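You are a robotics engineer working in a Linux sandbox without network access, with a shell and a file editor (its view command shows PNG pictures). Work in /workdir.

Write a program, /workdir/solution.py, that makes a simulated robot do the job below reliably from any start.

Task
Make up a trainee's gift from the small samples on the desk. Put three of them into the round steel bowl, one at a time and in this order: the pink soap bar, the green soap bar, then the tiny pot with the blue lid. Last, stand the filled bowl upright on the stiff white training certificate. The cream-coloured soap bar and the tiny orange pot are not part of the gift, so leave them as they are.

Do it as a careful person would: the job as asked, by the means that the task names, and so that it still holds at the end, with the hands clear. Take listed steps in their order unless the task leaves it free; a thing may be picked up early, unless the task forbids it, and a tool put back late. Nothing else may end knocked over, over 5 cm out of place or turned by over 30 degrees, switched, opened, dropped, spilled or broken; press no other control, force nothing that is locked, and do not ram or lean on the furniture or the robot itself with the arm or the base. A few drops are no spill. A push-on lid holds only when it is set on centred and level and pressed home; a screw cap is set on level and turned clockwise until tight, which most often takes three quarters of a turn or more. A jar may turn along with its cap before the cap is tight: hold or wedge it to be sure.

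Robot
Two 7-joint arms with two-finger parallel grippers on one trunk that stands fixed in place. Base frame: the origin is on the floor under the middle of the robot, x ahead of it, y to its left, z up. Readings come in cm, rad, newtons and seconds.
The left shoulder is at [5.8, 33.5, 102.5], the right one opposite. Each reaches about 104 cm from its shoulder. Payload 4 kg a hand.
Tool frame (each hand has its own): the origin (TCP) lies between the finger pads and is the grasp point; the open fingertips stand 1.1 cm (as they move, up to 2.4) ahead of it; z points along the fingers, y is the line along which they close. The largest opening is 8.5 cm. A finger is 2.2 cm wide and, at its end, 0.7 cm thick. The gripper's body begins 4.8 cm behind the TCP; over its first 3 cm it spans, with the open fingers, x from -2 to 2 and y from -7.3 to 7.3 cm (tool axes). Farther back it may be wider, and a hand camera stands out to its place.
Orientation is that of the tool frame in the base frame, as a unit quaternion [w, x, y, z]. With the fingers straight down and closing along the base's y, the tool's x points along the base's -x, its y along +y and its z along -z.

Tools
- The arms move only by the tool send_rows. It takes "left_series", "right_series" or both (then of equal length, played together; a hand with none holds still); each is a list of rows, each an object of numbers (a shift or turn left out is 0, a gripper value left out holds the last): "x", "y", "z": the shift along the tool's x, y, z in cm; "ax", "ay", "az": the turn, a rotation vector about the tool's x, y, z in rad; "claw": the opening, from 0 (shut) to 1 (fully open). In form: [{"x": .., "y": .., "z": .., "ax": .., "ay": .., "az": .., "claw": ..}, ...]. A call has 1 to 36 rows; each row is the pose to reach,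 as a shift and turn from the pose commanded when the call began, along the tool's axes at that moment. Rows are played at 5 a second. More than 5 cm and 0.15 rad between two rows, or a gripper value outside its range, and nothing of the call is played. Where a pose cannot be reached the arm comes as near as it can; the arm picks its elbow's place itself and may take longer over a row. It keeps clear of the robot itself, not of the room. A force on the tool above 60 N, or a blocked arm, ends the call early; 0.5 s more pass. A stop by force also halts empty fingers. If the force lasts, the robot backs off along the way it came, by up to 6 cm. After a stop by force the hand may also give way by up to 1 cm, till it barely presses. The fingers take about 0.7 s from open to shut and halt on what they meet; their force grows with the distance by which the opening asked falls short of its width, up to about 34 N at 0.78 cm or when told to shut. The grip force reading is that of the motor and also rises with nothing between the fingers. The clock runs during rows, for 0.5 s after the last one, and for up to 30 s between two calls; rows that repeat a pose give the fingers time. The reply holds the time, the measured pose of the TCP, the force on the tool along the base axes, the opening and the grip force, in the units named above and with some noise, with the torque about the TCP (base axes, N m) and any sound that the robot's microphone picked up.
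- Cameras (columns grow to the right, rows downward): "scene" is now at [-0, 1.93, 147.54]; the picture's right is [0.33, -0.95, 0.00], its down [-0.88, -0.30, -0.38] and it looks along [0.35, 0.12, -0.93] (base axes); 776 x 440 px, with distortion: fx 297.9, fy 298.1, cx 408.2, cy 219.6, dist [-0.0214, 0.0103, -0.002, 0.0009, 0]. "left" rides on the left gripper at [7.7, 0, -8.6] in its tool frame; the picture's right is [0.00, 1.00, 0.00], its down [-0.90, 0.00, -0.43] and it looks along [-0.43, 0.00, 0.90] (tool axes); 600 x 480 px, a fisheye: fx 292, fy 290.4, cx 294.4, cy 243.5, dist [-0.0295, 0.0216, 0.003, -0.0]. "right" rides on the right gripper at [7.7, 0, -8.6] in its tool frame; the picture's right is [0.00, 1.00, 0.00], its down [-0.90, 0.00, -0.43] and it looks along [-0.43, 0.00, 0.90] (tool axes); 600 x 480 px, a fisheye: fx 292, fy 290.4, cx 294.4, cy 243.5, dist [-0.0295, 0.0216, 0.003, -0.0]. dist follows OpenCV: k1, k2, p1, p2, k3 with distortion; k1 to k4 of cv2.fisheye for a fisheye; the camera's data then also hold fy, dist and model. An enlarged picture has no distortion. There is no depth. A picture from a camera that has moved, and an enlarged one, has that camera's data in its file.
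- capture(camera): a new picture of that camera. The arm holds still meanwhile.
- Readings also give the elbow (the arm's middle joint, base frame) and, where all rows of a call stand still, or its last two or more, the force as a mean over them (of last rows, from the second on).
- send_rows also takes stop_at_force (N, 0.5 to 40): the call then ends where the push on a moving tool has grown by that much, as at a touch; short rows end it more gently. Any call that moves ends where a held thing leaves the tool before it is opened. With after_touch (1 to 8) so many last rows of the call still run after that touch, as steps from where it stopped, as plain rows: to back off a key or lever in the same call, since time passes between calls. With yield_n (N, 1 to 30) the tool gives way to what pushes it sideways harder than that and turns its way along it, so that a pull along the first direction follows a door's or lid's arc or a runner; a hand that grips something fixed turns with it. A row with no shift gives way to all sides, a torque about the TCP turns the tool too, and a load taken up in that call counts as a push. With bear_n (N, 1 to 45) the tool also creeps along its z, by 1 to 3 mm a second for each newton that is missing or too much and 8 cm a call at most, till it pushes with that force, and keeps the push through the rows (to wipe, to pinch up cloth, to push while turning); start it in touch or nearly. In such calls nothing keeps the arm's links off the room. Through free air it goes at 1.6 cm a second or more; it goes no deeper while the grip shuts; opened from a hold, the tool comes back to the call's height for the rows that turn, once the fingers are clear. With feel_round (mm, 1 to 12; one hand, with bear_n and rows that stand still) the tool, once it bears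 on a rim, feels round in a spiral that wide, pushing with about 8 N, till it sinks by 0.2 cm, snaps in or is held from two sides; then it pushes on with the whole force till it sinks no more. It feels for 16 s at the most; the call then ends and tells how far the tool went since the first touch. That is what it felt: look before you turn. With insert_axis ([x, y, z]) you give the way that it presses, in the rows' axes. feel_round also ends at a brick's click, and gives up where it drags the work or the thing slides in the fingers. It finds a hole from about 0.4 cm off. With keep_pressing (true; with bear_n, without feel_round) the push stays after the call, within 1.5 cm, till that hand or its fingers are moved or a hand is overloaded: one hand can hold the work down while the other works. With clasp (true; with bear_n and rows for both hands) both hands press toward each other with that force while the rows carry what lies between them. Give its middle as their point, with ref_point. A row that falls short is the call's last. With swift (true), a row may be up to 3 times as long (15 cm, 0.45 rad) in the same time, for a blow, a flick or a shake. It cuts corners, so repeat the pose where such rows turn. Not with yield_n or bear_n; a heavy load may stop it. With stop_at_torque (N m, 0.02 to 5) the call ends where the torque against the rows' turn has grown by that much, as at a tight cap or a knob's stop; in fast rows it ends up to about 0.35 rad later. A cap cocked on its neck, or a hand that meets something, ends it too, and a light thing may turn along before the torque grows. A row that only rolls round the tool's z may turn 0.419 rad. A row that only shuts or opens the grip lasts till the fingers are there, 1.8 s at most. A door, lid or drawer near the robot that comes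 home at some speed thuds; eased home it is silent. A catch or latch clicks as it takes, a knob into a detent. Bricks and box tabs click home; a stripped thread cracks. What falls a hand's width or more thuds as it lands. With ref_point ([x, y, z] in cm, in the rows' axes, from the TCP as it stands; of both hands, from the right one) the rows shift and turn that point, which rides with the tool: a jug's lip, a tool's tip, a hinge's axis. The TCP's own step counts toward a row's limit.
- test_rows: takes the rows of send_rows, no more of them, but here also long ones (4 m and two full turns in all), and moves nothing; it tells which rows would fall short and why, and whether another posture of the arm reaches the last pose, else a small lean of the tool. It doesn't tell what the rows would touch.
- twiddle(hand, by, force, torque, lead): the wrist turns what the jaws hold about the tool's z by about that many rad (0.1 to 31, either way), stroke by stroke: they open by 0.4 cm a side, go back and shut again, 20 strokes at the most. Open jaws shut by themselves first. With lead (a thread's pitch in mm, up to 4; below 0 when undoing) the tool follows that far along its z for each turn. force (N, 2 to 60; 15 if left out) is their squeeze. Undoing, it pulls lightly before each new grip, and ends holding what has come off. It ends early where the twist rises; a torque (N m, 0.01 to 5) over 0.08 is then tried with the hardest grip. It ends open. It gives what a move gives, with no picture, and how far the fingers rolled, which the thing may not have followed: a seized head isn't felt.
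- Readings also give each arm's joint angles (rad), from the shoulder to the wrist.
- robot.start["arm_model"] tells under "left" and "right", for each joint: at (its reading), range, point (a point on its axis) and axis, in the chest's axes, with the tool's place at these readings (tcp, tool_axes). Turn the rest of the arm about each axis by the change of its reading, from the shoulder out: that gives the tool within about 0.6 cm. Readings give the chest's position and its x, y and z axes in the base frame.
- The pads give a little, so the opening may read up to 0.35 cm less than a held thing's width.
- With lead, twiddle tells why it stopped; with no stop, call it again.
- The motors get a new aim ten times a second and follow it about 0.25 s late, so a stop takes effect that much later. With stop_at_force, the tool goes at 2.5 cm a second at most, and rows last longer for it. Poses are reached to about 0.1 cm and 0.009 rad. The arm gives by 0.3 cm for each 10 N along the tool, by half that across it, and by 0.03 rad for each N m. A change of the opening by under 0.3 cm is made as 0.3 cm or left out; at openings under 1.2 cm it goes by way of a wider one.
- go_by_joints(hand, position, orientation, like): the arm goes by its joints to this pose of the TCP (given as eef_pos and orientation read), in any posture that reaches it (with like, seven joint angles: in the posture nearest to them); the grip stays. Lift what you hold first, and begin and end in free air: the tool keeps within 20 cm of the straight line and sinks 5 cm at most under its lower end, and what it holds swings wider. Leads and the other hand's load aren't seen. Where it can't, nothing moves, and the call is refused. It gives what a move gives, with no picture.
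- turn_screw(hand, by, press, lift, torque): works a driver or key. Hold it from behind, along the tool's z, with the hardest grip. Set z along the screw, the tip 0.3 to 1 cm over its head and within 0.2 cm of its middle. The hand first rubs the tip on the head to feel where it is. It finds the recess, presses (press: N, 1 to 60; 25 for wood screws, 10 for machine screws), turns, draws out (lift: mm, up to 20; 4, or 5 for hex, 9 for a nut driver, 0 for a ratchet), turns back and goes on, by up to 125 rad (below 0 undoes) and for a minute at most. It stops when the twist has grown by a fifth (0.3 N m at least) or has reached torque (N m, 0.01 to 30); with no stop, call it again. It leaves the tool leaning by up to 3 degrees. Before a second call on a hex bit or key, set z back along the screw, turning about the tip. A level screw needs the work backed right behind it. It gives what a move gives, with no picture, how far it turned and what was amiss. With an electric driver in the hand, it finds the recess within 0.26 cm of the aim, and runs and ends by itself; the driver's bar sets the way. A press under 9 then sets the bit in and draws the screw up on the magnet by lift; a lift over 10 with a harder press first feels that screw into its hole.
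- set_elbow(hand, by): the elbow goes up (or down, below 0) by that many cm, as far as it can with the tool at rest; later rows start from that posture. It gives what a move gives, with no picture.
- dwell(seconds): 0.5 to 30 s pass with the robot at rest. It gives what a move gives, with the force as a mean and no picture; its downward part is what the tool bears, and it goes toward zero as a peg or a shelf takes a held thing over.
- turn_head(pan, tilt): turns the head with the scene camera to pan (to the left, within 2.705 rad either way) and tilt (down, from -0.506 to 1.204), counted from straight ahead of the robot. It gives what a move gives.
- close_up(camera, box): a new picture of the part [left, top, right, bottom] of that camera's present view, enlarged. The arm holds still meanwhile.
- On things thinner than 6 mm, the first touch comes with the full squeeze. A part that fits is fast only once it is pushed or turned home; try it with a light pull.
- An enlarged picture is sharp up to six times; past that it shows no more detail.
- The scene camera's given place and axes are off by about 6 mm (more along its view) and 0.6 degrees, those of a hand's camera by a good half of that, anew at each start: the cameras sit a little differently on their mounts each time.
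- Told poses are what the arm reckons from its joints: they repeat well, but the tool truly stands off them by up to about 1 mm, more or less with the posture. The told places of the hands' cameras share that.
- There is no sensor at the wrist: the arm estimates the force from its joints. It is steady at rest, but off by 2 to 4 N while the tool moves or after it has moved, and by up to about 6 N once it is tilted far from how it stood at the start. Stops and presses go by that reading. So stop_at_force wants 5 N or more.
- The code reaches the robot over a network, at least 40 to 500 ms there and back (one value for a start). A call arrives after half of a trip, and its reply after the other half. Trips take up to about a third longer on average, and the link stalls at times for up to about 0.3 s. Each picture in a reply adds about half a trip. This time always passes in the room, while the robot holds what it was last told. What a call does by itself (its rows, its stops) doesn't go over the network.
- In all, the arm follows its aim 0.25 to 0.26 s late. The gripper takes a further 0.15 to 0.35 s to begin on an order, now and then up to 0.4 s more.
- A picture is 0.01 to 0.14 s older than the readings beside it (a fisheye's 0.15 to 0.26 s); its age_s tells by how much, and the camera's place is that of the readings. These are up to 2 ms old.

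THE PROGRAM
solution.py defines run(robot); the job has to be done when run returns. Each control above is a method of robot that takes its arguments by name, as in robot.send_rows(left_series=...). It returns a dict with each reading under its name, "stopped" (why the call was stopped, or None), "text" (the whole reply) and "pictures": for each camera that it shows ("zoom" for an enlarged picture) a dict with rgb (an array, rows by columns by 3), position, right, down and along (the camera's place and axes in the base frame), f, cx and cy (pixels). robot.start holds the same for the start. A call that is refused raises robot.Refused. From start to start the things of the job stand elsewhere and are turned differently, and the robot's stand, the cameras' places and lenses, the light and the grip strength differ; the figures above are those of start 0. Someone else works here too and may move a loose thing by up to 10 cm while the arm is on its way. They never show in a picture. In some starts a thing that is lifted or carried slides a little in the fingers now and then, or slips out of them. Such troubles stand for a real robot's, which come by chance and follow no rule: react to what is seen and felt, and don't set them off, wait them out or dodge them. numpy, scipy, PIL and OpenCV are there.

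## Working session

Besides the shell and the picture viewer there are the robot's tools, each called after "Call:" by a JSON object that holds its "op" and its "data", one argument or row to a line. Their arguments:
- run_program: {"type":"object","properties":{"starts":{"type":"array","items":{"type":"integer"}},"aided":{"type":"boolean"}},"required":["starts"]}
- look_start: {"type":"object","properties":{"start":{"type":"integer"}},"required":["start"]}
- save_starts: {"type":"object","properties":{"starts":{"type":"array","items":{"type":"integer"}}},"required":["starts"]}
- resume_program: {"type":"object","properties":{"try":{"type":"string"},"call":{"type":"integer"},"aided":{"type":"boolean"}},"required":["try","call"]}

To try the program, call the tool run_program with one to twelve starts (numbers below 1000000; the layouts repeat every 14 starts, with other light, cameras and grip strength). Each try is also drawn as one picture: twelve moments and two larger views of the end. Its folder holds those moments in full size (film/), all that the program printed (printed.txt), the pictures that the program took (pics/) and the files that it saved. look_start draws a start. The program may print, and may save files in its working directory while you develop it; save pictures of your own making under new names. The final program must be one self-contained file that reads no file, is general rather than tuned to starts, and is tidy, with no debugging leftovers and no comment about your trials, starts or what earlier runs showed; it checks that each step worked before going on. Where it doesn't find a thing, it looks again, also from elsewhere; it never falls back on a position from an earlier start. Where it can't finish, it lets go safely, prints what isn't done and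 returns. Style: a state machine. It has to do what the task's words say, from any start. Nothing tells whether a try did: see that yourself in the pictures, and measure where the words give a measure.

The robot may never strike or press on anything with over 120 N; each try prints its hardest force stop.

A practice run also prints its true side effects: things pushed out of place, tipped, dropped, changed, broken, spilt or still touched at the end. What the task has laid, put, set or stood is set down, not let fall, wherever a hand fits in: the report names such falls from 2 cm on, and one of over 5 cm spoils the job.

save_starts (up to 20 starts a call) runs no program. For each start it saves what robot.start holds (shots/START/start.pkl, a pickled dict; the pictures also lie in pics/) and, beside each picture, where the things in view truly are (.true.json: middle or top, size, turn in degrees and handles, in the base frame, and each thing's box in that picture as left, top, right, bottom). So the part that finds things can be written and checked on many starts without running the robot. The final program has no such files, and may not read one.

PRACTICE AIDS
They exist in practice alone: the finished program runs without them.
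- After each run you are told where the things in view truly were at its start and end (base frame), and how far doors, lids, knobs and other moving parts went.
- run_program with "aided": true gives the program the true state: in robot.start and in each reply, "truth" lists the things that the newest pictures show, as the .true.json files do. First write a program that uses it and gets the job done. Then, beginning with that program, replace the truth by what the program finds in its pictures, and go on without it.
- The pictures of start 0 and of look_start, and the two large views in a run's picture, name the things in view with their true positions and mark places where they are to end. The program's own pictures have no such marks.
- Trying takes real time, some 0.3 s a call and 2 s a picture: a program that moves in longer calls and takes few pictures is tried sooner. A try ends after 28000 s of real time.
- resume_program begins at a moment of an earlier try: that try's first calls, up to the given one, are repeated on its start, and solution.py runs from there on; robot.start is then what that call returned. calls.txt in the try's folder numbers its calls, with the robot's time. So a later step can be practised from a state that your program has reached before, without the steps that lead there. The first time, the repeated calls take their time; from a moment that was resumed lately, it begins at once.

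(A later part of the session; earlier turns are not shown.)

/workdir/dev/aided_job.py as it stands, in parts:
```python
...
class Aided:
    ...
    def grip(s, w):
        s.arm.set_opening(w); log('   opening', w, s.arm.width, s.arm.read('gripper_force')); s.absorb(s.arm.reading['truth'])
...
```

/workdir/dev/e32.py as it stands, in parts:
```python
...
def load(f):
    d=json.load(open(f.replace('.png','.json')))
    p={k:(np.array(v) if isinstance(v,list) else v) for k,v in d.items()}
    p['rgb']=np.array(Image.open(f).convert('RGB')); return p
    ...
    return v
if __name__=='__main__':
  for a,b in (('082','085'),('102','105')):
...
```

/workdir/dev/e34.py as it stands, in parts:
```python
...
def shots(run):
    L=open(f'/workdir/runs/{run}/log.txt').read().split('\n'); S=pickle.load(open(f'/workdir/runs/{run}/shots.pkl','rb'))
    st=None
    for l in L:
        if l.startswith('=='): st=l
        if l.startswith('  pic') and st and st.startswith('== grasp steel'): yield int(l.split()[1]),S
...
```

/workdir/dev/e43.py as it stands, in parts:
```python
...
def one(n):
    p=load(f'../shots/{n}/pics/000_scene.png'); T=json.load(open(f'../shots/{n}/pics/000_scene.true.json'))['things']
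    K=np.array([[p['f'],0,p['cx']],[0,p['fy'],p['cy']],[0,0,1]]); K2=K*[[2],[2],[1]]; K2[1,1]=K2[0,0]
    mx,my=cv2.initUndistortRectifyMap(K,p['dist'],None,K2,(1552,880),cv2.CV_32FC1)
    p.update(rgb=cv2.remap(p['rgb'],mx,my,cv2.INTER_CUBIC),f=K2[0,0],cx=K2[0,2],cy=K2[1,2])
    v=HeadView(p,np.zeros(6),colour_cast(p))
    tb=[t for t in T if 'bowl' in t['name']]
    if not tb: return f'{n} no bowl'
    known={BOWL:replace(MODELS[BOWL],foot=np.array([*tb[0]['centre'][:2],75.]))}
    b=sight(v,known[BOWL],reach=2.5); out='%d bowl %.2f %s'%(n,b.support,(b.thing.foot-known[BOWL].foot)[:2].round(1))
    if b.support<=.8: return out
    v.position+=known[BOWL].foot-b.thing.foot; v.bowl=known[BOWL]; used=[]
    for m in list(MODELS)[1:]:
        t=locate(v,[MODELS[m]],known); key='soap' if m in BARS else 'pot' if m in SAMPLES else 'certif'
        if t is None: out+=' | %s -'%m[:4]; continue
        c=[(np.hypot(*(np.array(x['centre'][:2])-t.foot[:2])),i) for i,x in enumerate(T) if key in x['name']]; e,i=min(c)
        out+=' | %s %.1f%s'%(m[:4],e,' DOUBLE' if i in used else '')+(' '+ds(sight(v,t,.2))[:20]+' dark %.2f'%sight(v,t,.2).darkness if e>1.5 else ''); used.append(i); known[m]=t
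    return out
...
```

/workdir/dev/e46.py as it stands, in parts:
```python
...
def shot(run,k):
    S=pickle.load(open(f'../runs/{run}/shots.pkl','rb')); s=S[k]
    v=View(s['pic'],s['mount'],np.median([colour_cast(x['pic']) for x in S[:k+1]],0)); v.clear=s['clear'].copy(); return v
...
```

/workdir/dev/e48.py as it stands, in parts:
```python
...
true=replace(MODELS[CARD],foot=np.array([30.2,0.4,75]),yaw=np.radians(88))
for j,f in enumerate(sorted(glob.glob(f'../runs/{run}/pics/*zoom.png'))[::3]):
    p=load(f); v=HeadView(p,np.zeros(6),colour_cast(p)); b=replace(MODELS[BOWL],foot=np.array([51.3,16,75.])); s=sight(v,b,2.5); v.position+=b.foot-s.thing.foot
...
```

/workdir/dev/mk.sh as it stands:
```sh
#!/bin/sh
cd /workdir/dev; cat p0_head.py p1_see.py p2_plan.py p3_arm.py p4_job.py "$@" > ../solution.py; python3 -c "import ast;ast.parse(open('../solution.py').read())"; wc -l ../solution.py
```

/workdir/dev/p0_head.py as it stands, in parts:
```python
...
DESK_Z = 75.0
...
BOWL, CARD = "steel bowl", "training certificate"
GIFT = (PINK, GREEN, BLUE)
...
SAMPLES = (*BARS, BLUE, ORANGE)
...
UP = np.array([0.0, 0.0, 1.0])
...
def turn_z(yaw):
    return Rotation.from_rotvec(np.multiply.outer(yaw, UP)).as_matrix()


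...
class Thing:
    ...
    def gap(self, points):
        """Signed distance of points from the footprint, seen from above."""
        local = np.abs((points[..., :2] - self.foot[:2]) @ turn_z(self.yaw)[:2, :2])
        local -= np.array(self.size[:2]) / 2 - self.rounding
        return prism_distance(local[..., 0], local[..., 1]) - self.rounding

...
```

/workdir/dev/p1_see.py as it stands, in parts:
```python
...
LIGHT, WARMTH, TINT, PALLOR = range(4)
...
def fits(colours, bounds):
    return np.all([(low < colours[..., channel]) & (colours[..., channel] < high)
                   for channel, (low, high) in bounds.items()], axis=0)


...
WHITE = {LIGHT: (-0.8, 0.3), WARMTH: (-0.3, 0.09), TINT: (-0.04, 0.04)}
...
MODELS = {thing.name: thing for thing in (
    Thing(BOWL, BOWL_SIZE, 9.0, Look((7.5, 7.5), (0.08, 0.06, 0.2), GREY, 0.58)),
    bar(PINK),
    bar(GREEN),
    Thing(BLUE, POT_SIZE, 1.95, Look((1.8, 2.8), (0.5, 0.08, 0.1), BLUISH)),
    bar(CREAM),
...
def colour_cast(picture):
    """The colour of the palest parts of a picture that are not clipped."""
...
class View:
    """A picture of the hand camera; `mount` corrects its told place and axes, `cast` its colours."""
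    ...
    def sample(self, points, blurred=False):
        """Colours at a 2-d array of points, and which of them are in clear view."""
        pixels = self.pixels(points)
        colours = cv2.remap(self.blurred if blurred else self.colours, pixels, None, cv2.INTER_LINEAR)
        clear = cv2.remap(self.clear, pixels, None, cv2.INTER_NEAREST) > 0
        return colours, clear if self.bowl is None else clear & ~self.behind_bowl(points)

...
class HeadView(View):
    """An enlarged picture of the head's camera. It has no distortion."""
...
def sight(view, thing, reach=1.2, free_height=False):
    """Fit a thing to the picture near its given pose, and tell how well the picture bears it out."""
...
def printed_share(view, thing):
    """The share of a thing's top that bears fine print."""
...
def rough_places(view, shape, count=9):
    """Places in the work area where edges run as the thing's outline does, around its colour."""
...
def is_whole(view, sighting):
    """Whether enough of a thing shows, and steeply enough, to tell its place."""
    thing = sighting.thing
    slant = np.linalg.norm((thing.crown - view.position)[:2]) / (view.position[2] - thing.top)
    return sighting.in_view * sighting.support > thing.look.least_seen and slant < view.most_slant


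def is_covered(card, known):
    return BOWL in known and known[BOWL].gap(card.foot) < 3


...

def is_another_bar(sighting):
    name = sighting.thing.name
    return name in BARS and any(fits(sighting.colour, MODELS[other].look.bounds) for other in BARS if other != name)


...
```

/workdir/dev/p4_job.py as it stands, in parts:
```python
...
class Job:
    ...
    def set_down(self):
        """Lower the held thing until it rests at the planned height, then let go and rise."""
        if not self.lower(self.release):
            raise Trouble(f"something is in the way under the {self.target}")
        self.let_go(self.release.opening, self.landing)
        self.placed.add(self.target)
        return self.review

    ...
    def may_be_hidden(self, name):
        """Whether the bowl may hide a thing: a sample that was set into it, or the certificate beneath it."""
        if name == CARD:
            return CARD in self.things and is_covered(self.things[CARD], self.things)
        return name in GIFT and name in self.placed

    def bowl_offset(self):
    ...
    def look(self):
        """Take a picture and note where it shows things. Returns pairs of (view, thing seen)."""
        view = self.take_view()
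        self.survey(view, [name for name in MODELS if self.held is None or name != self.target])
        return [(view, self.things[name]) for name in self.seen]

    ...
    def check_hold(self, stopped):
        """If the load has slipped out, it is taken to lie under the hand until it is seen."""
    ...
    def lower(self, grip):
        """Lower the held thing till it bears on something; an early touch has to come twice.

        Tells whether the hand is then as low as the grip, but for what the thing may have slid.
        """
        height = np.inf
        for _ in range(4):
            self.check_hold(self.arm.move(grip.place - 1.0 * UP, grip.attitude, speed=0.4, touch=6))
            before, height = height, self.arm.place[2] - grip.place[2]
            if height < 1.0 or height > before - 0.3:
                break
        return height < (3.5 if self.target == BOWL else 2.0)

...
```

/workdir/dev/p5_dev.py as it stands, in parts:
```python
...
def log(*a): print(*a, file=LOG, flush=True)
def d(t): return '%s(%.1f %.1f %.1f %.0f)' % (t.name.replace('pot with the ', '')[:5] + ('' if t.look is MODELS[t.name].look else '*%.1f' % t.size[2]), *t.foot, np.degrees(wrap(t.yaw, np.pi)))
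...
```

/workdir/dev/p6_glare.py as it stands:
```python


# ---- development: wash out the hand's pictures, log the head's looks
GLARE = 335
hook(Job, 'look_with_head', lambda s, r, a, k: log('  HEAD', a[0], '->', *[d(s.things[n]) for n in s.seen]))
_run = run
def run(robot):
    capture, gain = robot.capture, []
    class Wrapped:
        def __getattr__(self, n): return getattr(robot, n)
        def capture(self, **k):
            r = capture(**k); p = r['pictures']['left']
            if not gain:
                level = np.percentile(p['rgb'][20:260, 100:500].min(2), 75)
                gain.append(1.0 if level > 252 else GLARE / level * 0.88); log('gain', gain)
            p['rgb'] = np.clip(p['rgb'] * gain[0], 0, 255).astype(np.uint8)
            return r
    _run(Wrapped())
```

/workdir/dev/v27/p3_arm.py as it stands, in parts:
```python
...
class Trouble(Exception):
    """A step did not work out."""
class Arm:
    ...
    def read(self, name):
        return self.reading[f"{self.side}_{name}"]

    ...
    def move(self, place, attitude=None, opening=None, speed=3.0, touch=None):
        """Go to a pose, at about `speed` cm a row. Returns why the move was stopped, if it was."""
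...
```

View /workdir/tmp_a.png

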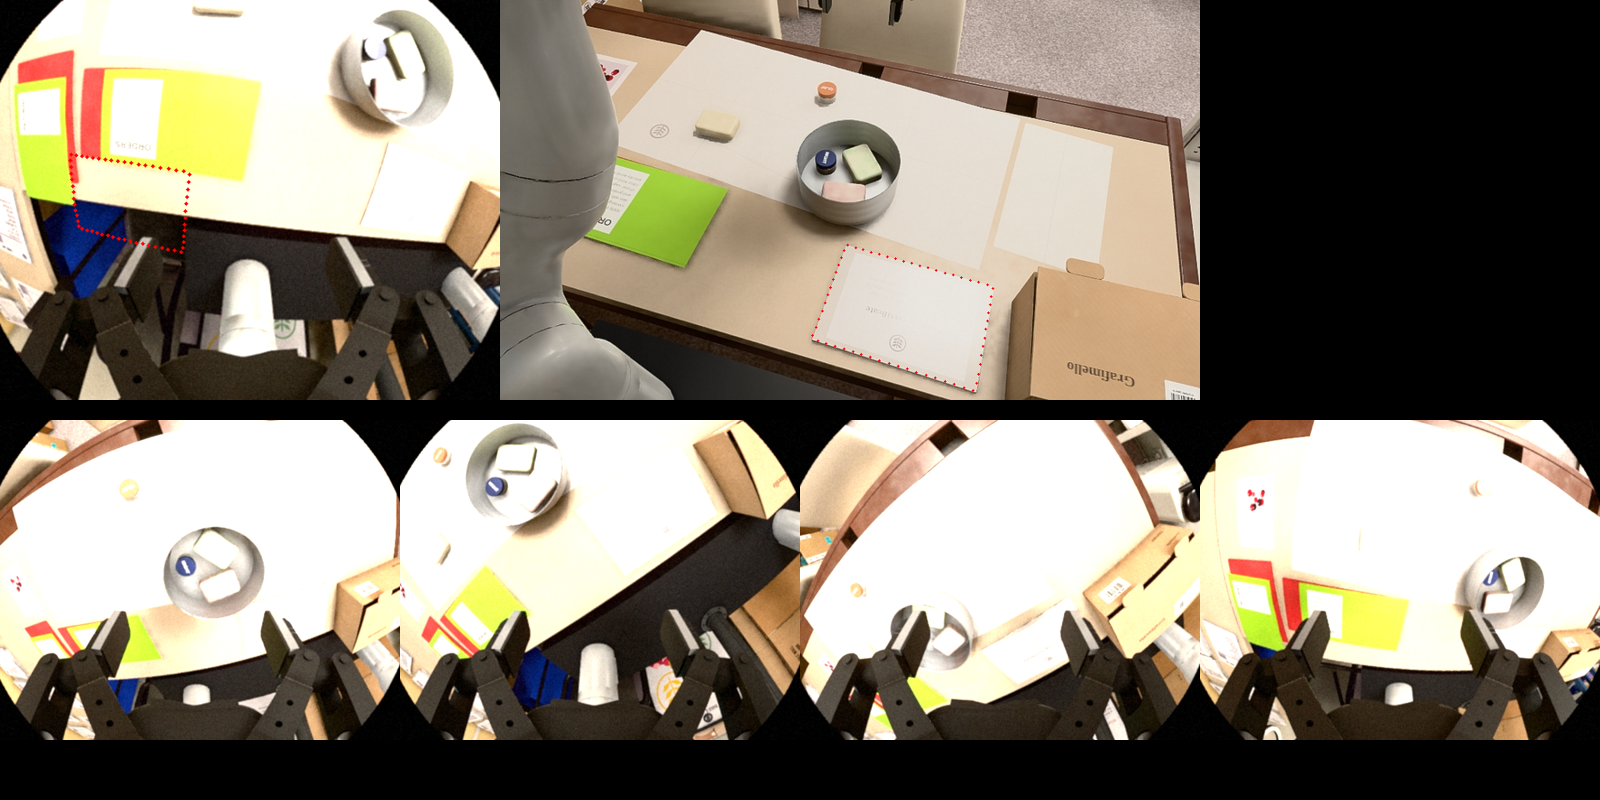

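```bash
cd /workdir/dev; cat > e49.py <<'E'
from e32 import *
from multiprocessing import Pool
import re
cv2.setNumThreads(1)
TRUE={0:(30.8,3.9),12:(30.2,.4),35:(30.7,1.1),6:(29.9,10.3),11:(34.7,11.9),22:(35.2,13.8),3:(37.3,16.4),9:(34.3,17),28015:(35.7,16.2)}
LAY={}
for n in range(14):
    T=json.load(open(f'../shots/{n}/pics/000_scene.true.json'))['things']; c=[t for t in T if 'certif' in t['name']]
    LAY[n]=c[0]['centre'][:2]
def face(v,t):
    x,y=0.45*np.array(t.size[:2]); f=np.moveaxis(np.mgrid[-x:x:40j,-y:y:28j,0:1],0,-1)[:,:,0]
    c,cl=v.sample(f@turn_z(t.yaw).T+t.crown,blurred=True); return np.percentile(c[cl][:,LIGHT],[10,90]) if cl.any() else [0,0]
def one(d):
    s0=int(d.split('start')[1]); true=np.array(LAY[s0%14]); rows=[]; views=[]
    if glob.glob(d+'/shots.pkl'):
        S=pickle.load(open(d+'/shots.pkl','rb')); casts=[]
        for k,s in enumerate(S):
            casts.append(colour_cast(s['pic']))
            if s['held'] or s['place'][2]<88 or BOWL in s['things'] and s['things'][BOWL]['foot'][0]<48: continue
            v=View(s['pic'],s['mount'],np.median(casts,0)); v.clear=s['clear'].copy()
            if BOWL in s['things']: v.bowl=replace(MODELS[BOWL],foot=s['things'][BOWL]['foot'])
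            views.append((k,v))
        for f in sorted(glob.glob(d+'/pics/*zoom.png'))[:2]:
            p=load(f); views.append(('head',HeadView(p,np.zeros(6),colour_cast(p))))
    for k,v in views:
        for r in rough_places(v,MODELS[CARD]):
            s=sight(v,r)
            if s.support>=.85 and is_whole(v,s) and s.colour[WARMTH]<.14:
                rows.append((np.linalg.norm(s.thing.foot[:2]-true)<2.5,d[8:],k,s.thing.foot[:2].round(),s.in_view,s.support,printed_share(v,s.thing),*face(v,s.thing),s.backdrop,fits(s.colour,WHITE),s.colour))
    return rows
if __name__=='__main__':
    D=sorted(glob.glob('../runs/03[23]*')+glob.glob('../runs/019*')+glob.glob('../runs/018*'))
    with Pool(2) as p: R=sum(p.map(one,D,1),[])
    pickle.dump(R,open('cards.pkl','wb'))
    T=np.array([r[4:10] for r in R if r[0]]); print(len(T)); print(np.percentile(T,[0,2,10,50,90,100],axis=0).round(3).tolist())
    F=[r for r in R if not r[0]]; print(len(F))
    for r in F[:70]: print(r[1],r[2],r[3],'v%.2f s%.2f pr%.3f L%.2f..%.2f b%.2f'%r[4:10],r[10])
E
export OMP_NUM_THREADS=1 OPENBLAS_NUM_THREADS=1; ./mk.sh; time python3 e49.py
```

```text
1184 ../solution.py
278
[[0.344, 0.865, 0.0, -0.329, -0.082, 0.656], [0.375, 0.891, 0.0, -0.181, -0.08, 0.731], [0.549, 0.942, 0.0, -0.123, -0.056, 0.76], [0.74, 1.0, 0.006, -0.05, -0.026, 1.0], [1.0, 1.0, 0.046, -0.011, 0.028, 1.0], [1.0, 1.0, 0.07, 0.033, 0.069, 1.0]]
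41
018_start40 3 [ 57. -20.] v0.38 s1.00 pr0.000 L0.02..0.03 b0.89 True
018_start40 7 [ 57. -20.] v0.38 s1.00 pr0.000 L0.02..0.03 b1.00 True
018_start40 11 [ 57. -20.] v0.38 s1.00 pr0.000 L0.01..0.02 b1.00 True
018_start40 15 [ 57. -20.] v0.38 s1.00 pr0.000 L0.00..0.01 b1.00 True
018_start44 16 [50.  7.] v0.41 s0.87 pr0.000 L0.03..0.07 b1.00 True
018_start45 8 [ 62. -15.] v0.55 s0.89 pr0.000 L0.00..0.01 b1.00 True
032_start0 45 [65. -4.] v0.41 s0.90 pr0.000 L-0.13..-0.03 b0.59 True
032_start0 46 [65. -4.] v0.43 s0.95 pr0.005 L-0.14..-0.04 b0.59 True
032_start28015 11 [ 62. -20.] v0.83 s0.85 pr0.000 L-0.03..-0.03 b1.00 True
032_start28015 11 [33. -0.] v0.43 s0.88 pr0.004 L-0.46..-0.08 b0.90 False
032_start28015 12 [ 63. -21.] v0.75 s0.90 pr0.000 L-0.03..-0.03 b1.00 True
032_start3 6 [ 63. -16.] v0.70 s0.85 pr0.000 L-0.06..-0.06 b1.00 True
032_start3 8 [ 63. -16.] v0.57 s1.00 pr0.000 L-0.07..-0.07 b1.00 True
032_start3 15 [ 63. -16.] v0.88 s0.86 pr0.000 L-0.08..-0.08 b1.00 True
032_start3 16 [ 63. -16.] v0.81 s0.87 pr0.000 L-0.08..-0.08 b1.00 True
032_start3 26 [41. 53.] v1.00 s0.99 pr0.000 L-0.20..-0.08 b1.00 False
032_start35 17 [ 58. -21.] v0.73 s0.90 pr0.000 L-0.05..-0.05 b1.00 True
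032_start35 25 [ 57. -21.] v0.74 s0.89 pr0.000 L-0.05..-0.05 b1.00 True
032_start9 8 [ 63. -21.] v0.64 s1.00 pr0.000 L-0.02..-0.02 b1.00 True
032_start9 12 [ 62. -21.] v0.65 s1.00 pr0.000 L-0.02..-0.02 b1.00 True
032_start9 14 [ 62. -21.] v0.51 s1.00 pr0.000 L-0.02..-0.02 b1.00 True
032_start9 24 [ 62. -21.] v0.78 s0.88 pr0.000 L-0.02..-0.02 b1.00 True
032_start9 31 [ 62. -21.] v0.79 s0.88 pr0.000 L-0.02..-0.02 b1.00 True
032_start9 46 [ 62. -21.] v0.81 s0.87 pr0.000 L-0.02..-0.02 b1.00 True
032_start9 60 [ 62. -21.] v0.82 s0.86 pr0.000 L-0.03..-0.03 b1.00 True
032_start9 68 [ 62. -21.] v0.83 s0.86 pr0.000 L-0.02..-0.02 b1.00 True
033_start0 8 [ 58. -21.] v0.58 s0.93 pr0.000 L-0.03..-0.03 b1.00 True
033_start0 19 [ 58. -20.] v0.75 s0.89 pr0.000 L-0.03..-0.03 b1.00 True
033_start11 11 [ 63. -15.] v0.83 s0.88 pr0.000 L-0.03..-0.03 b1.00 True
033_start11 12 [ 63. -15.] v0.83 s0.86 pr0.000 L-0.03..-0.03 b1.00 True
033_start11 17 [ 63. -15.] v0.58 s0.95 pr0.000 L-0.03..-0.03 b1.00 True
033_start11 20 [ 63. -16.] v0.55 s1.00 pr0.000 L-0.04..-0.04 b1.00 True
033_start11 head [64. 30.] v1.00 s0.85 pr0.257 L-1.21..-0.15 b0.84 True
033_start12 36 [20. 58.] v0.85 s0.90 pr0.196 L-2.28..-0.10 b0.27 True
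033_start22 6 [ 63. -16.] v0.69 s0.94 pr0.000 L-0.01..-0.01 b1.00 True
033_start22 7 [36. 31.] v0.53 s0.90 pr0.000 L-0.07..-0.03 b0.76 False
033_start22 8 [ 63. -16.] v0.55 s0.92 pr0.000 L-0.01..-0.01 b1.00 True
033_start22 16 [ 63. -16.] v0.84 s0.85 pr0.000 L-0.01..-0.01 b1.00 True
033_start22 17 [ 63. -16.] v0.84 s0.86 pr0.000 L-0.01..-0.01 b1.00 True
033_start6 14 [ 58. -21.] v0.76 s0.89 pr0.000 L-0.02..-0.02 b1.00 True
033_start6 22 [ 58. -21.] v0.78 s0.88 pr0.000 L-0.02..-0.02 b1.00 True
real	2m48.538s
user	5m25.736s
sys	0m2.374s
```

```bash
cd /workdir/dev; python3 - <<'E'
def sub(f, *pairs):
    s=open(f).read()
    for a,b in pairs:
        assert s.count(a)==1,(f,a,s.count(a)); s=s.replace(a,b)
    open(f,'w').write(s)
s=open('p1_see.py').read()
a=s.index('def is_covered(card, known):'); b=s.index('def is_another_bar')
s=s[:a]+'''def is_card_covered(things):
    return BOWL in things and CARD in things and things[BOWL].gap(things[CARD].foot) < 3


def is_telling(view, sighting, known):
    """Whether a sighting can only be of the thing that was looked for."""
    thing = sighting.thing
    if not fits(sighting.colour, thing.look.bounds):
        return False
    if thing.name == BOWL:
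        return sighting.support > 0.88
    if thing.foot[2] < DESK_Z + 0.3 and sighting.backdrop < 0.6:
        return False
    if thing.name in SAMPLES:
        if sighting.contrast > 0.95 and sighting.colour[LIGHT] > -0.2:
            return sighting.support > 0.72  # a bar that is as light as the paper has faint edges
        return sighting.support > (0.86 if sighting.contrast > 0.65 else 0.95)
    if sighting.support < 0.88:
        return False
    if is_card_covered(known) and is_card_covered({**known, CARD: thing}):
        return True
    # Only its whole outline or its print tells the certificate from blank paper of much the same size.
    return (sighting.in_view * sighting.support > 0.95
            or sighting.in_view > 0.6 and 0.004 < printed_share(view, thing) < 0.12)


'''+s[b:]
open('p1_see.py','w').write(s)
sub('p4_job.py',
('''        if name == CARD:
            return CARD in self.things and is_covered(self.things[CARD], self.things)
        return name in GIFT and name in self.placed
''','''        return is_card_covered(self.things) if name == CARD else name in GIFT and name in self.placed
'''),
('''            raise Trouble(f"something is in the way under the {self.target}")''','''            raise Trouble(f"the {self.target} does not come to rest at the planned height")'''),
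('''        Tells whether the hand is then as low as the grip, but for what the thing may have slid.
''','''        Tells whether it does so with the hand as low as the grip, but for what the thing may have slid.
'''),
('''            self.check_hold(self.arm.move(grip.place - 1.0 * UP, grip.attitude, speed=0.4, touch=6))
''','''            touched = self.arm.move(grip.place - 1.0 * UP, grip.attitude, speed=0.4, touch=6)
            self.check_hold(touched)
'''),
('''        return height < (3.5 if''','''        return bool(touched) and height < (3.5 if'''))
E
./mk.sh p5_dev.py p6_glare.py; awk 'length>120{print FILENAME": "FNR}' p[0-4]_*.py; python3 - <<'E'
import glob,re
n=0;no=0;H=[]
for f in glob.glob('/workdir/runs/0[1-3]*/log.txt'):
    L=open(f).read().split('== ')
    for blk in L:
        if blk.startswith('set_down'):
            mv=[l for l in blk.split('opening')[0].split('\n') if l.startswith('  move')]
            if mv:
                n+=1
                if 'stopped' not in mv[-1]: no+=1; print(f[14:32],blk.split('\n')[0],mv[-1][:110])
print(n,no)
E
```

```text
1249 ../solution.py
164 0
```

```bash
cd /workdir/dev; cat mk.sh; wc -l p0_head.py p1_see.py p2_plan.py p3_arm.py p4_job.py; cat p0_head.py
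```

```text
#!/bin/sh
cd /workdir/dev; cat p0_head.py p1_see.py p2_plan.py p3_arm.py p4_job.py "$@" > ../solution.py; python3 -c "import ast;ast.parse(open('../solution.py').read())"; wc -l ../solution.py
  207 p0_head.py
  362 p1_see.py
  151 p2_plan.py
   76 p3_arm.py
  391 p4_job.py
 1187 total
"""Make up the trainee's gift: three samples into the bowl, the bowl onto the certificate.

The left arm does the work and finds the things with its hand camera; the head's camera helps out.
Lengths are in cm, angles in rad, and places in the base frame.
"""
from collections import Counter, defaultdict
from dataclasses import dataclass, field, replace
from itertools import product

import cv2
import numpy as np
from scipy.optimize import least_squares
from scipy.spatial.transform import Rotation

DESK_Z = 75.0
BAR_SIZE = (7.6, 5.2, 2.4)
POT_SIZE = (3.9, 3.9, 2.8)
LID_HEIGHT = 1.0
CARD_SIZE = (25.0, 17.0, 0.5)
BOWL_SIZE = (18.0, 18.0, 7.5)
BOWL_INSIDE_RADIUS = 8.45
BOWL_WALL_RADIUS = 8.7
BOWL_FLOOR = 0.85

PINK, GREEN, CREAM = "pink soap bar", "green soap bar", "cream soap bar"
BLUE, ORANGE = "pot with the blue lid", "orange pot"
BOWL, CARD = "steel bowl", "training certificate"
GIFT = (PINK, GREEN, BLUE)
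BARS = (PINK, GREEN, CREAM)
SAMPLES = (*BARS, BLUE, ORANGE)

SHOULDER = np.array([5.8, 33.5, 102.5])
WRIST_TO_TCP = 31.0
WRIST_REACH = (27.0, 71.5)
YAW_RANGE = 2.3
FULL_OPENING = 8.5
CAMERA_PLACE = np.array([7.7, 0.0, -8.6])
MOUNT_ERROR = np.array([0.3, 0.3, 0.5, 0.005, 0.005, 0.005])
UP = np.array([0.0, 0.0, 1.0])
FINGERS_DOWN = np.diag([1.0, -1.0, -1.0])


# ---------------------------------------------------------------- geometry

def wrap(angle, period=2 * np.pi):
    return (angle + period / 2) % period - period / 2


def turn_z(yaw):
    return Rotation.from_rotvec(np.multiply.outer(yaw, UP)).as_matrix()


def tool_axes(attitude):
    """Axes of a downward tool for (yaw, tilt of the closing line, lean about that line)."""
    return Rotation.from_euler("ZXY", attitude).as_matrix() @ FINGERS_DOWN


def bearing(place):
    """Direction in which the arm reaches out to a place."""
    offset = np.asarray(place)[..., :2] - SHOULDER[:2]
    return np.arctan2(offset[..., 1], offset[..., 0])


def reachable(place, attitude):
    wrist = place - WRIST_TO_TCP * tool_axes(attitude)[..., 2]
    stretch = np.linalg.norm(wrist - SHOULDER, axis=-1)
    twist = np.abs(np.asarray(attitude)[..., 0] - bearing(wrist))
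    return (stretch > WRIST_REACH[0]) & (stretch < WRIST_REACH[1]) & (twist < YAW_RANGE)


def project(eye, points, level):
    """Where the rays from an eye through the points meet a level."""
    rays = points - eye
    return eye + rays * (level - eye[2]) / rays[..., 2:]


def prism_distance(beside, above):
    """Signed distance from a prism, given those from its side and from its top."""
    outside = np.hypot(np.maximum(beside, 0), np.maximum(above, 0))
    return outside + np.minimum(np.maximum(beside, above), 0)


@dataclass(frozen=True)
class Thing:
    """An upright prism with rounded vertical edges; foot is the middle of its underside."""
    name: str
    size: tuple
    rounding: float
    look: "Look"
    foot: np.ndarray = field(default_factory=lambda: DESK_Z * UP)
    yaw: float = 0.0

    @property
    def top(self):
        return self.foot[2] + self.size[2]

    @property
    def crown(self):
        return self.foot + self.size[2] * UP

    @property
    def bearing_level(self):
        return self.foot[2] + BOWL_FLOOR if self.name == BOWL else self.top

    @property
    def is_round(self):
        return 2 * self.rounding >= self.size[0]

    def gap(self, points):
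        """Signed distance of points from the footprint, seen from above."""
        local = np.abs((points[..., :2] - self.foot[:2]) @ turn_z(self.yaw)[:2, :2])
        local -= np.array(self.size[:2]) / 2 - self.rounding
        return prism_distance(local[..., 0], local[..., 1]) - self.rounding

    def distance(self, points):
        return prism_distance(self.gap(points), points[..., 2] - self.top)

    def outline(self, height=0.0, count=32):
        """Points evenly spread round the thing at a height above its foot."""
        angle = np.linspace(0, 2 * np.pi, 64, endpoint=False) + np.pi / 64
        rays = np.c_[np.cos(angle), np.sin(angle)]
        ring = np.sign(rays) * (np.array(self.size[:2]) / 2 - self.rounding) + self.rounding * rays
        ring = resample(ring, count)
        return np.c_[ring, np.full(count, height)] @ turn_z(self.yaw).T + self.foot

    def contour(self, eye):
        """The polygon that bounds the thing for an eye, anticlockwise and cast on the level of its top."""
        rings = np.vstack([self.outline(height, 200) for height in self.look.band])
        return cv2.convexHull(project(eye, rings, self.top)[:, :2].astype(np.float32))[:, 0]

    def sides(self):
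        """The tool's yaws at which the thing can be gripped, each with its width there."""
        if self.is_round:
            return [(yaw, self.size[0]) for yaw in np.arange(-np.pi, np.pi, np.pi / 12)]
        return [(self.yaw + quarter * np.pi / 2, self.size[1 - quarter % 2]) for quarter in range(4)]


class LyingPot(Thing):
    """A pot on its side. Only its lid shows well, so it is centred there, with room for its body either way."""

    def contour(self, eye):
        radius = self.size[0] / 2
        x, y, z = (eye - self.foot) @ turn_z(self.yaw)
        brim = np.arctan2(z - radius, x) + np.linspace(np.pi / 2, -np.pi / 2, 24)
        face = brim - np.pi if y > LID_HEIGHT / 2 else brim[::-1]
        angle = np.r_[brim, face]
        rims = np.c_[radius * np.cos(angle), np.repeat([-0.5, 0.5], 24) * LID_HEIGHT, radius * (1 + np.sin(angle))]
        return project(eye, rims @ turn_z(self.yaw).T + self.foot, self.top)[:, :2]

    def sides(self):
        return super().sides()[1::2]


@dataclass(frozen=True)
class Wall:
    """The bowl as an obstacle for what is inside it."""
    bowl: Thing

    def distance(self, points):
        inward = BOWL_INSIDE_RADIUS - np.linalg.norm(points[..., :2] - self.bowl.foot[:2], axis=-1)
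        return prism_distance(inward, points[..., 2] - self.bowl.top)


def apart(thing, other):
    return np.linalg.norm(thing.foot - other.foot)


def resample(polygon, count):
    """Points evenly spread along a closed polygon."""
    closed = np.vstack([polygon, polygon[:1]])
    run = np.r_[0, np.cumsum(np.linalg.norm(np.diff(closed, axis=0), axis=1))]
    stops = np.linspace(0, run[-1], count, endpoint=False)
    return np.column_stack([np.interp(stops, run, column) for column in closed.T])


def fingertip_lead(opening):
    """How far the fingertips stand ahead of the TCP; they swing forward as they shut."""
    return np.sqrt(5.75 ** 2 - (opening / 2 - 0.57) ** 2) - 3.3


def hand_parts(opening):
    """Corners of the two fingers, the palm and the camera, in the tool frame."""
    def mirrored(corners):
        return np.array([(side * x, y, z) for x, y, z in corners for side in (-1, 1)])

    # (half width, out from the pad, back from the tip)
    profile = [(1.1, 0.0, 0.0), (1.1, 0.7, 0.0), (0.8, 1.3, 0.7), (1.1, 0.0, 2.0), (1.0, 1.9, 2.0),
               (1.2, 2.5, 3.3), (1.4, 3.1, 4.6), (1.4, 3.2, 5.6), (1.4, 3.4, 6.6), (1.4, 3.7, 8.0)]
    finger = mirrored((x, min(opening / 2 + out, 7.4), fingertip_lead(opening) - back) for x, out, back in profile)
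    palm = mirrored((x, y, z) for x, z in ((2.0, -4.8), (3.8, -7.5)) for y in (-2.0, 2.0))
    camera = [(x, y, z) for x, z in ((-5.5, -8.0), (5.5, -8.0), (6.3, -7.7), (9.3, -7.0), (10.3, -9.5))
              for y in (-2.0, 2.0)]
    return finger, finger * [1, -1, 1], palm, np.array(camera)


def hand_points(opening):
    return np.vstack(hand_parts(opening))


def clearance(points, obstacles):
    """Least distance between each set of points (last two axes) and the obstacles."""
    least = np.full(points.shape[:-2], np.inf)
    for obstacle in obstacles:
        least = np.minimum(least, obstacle.distance(points).min(axis=-1))
    return least
```

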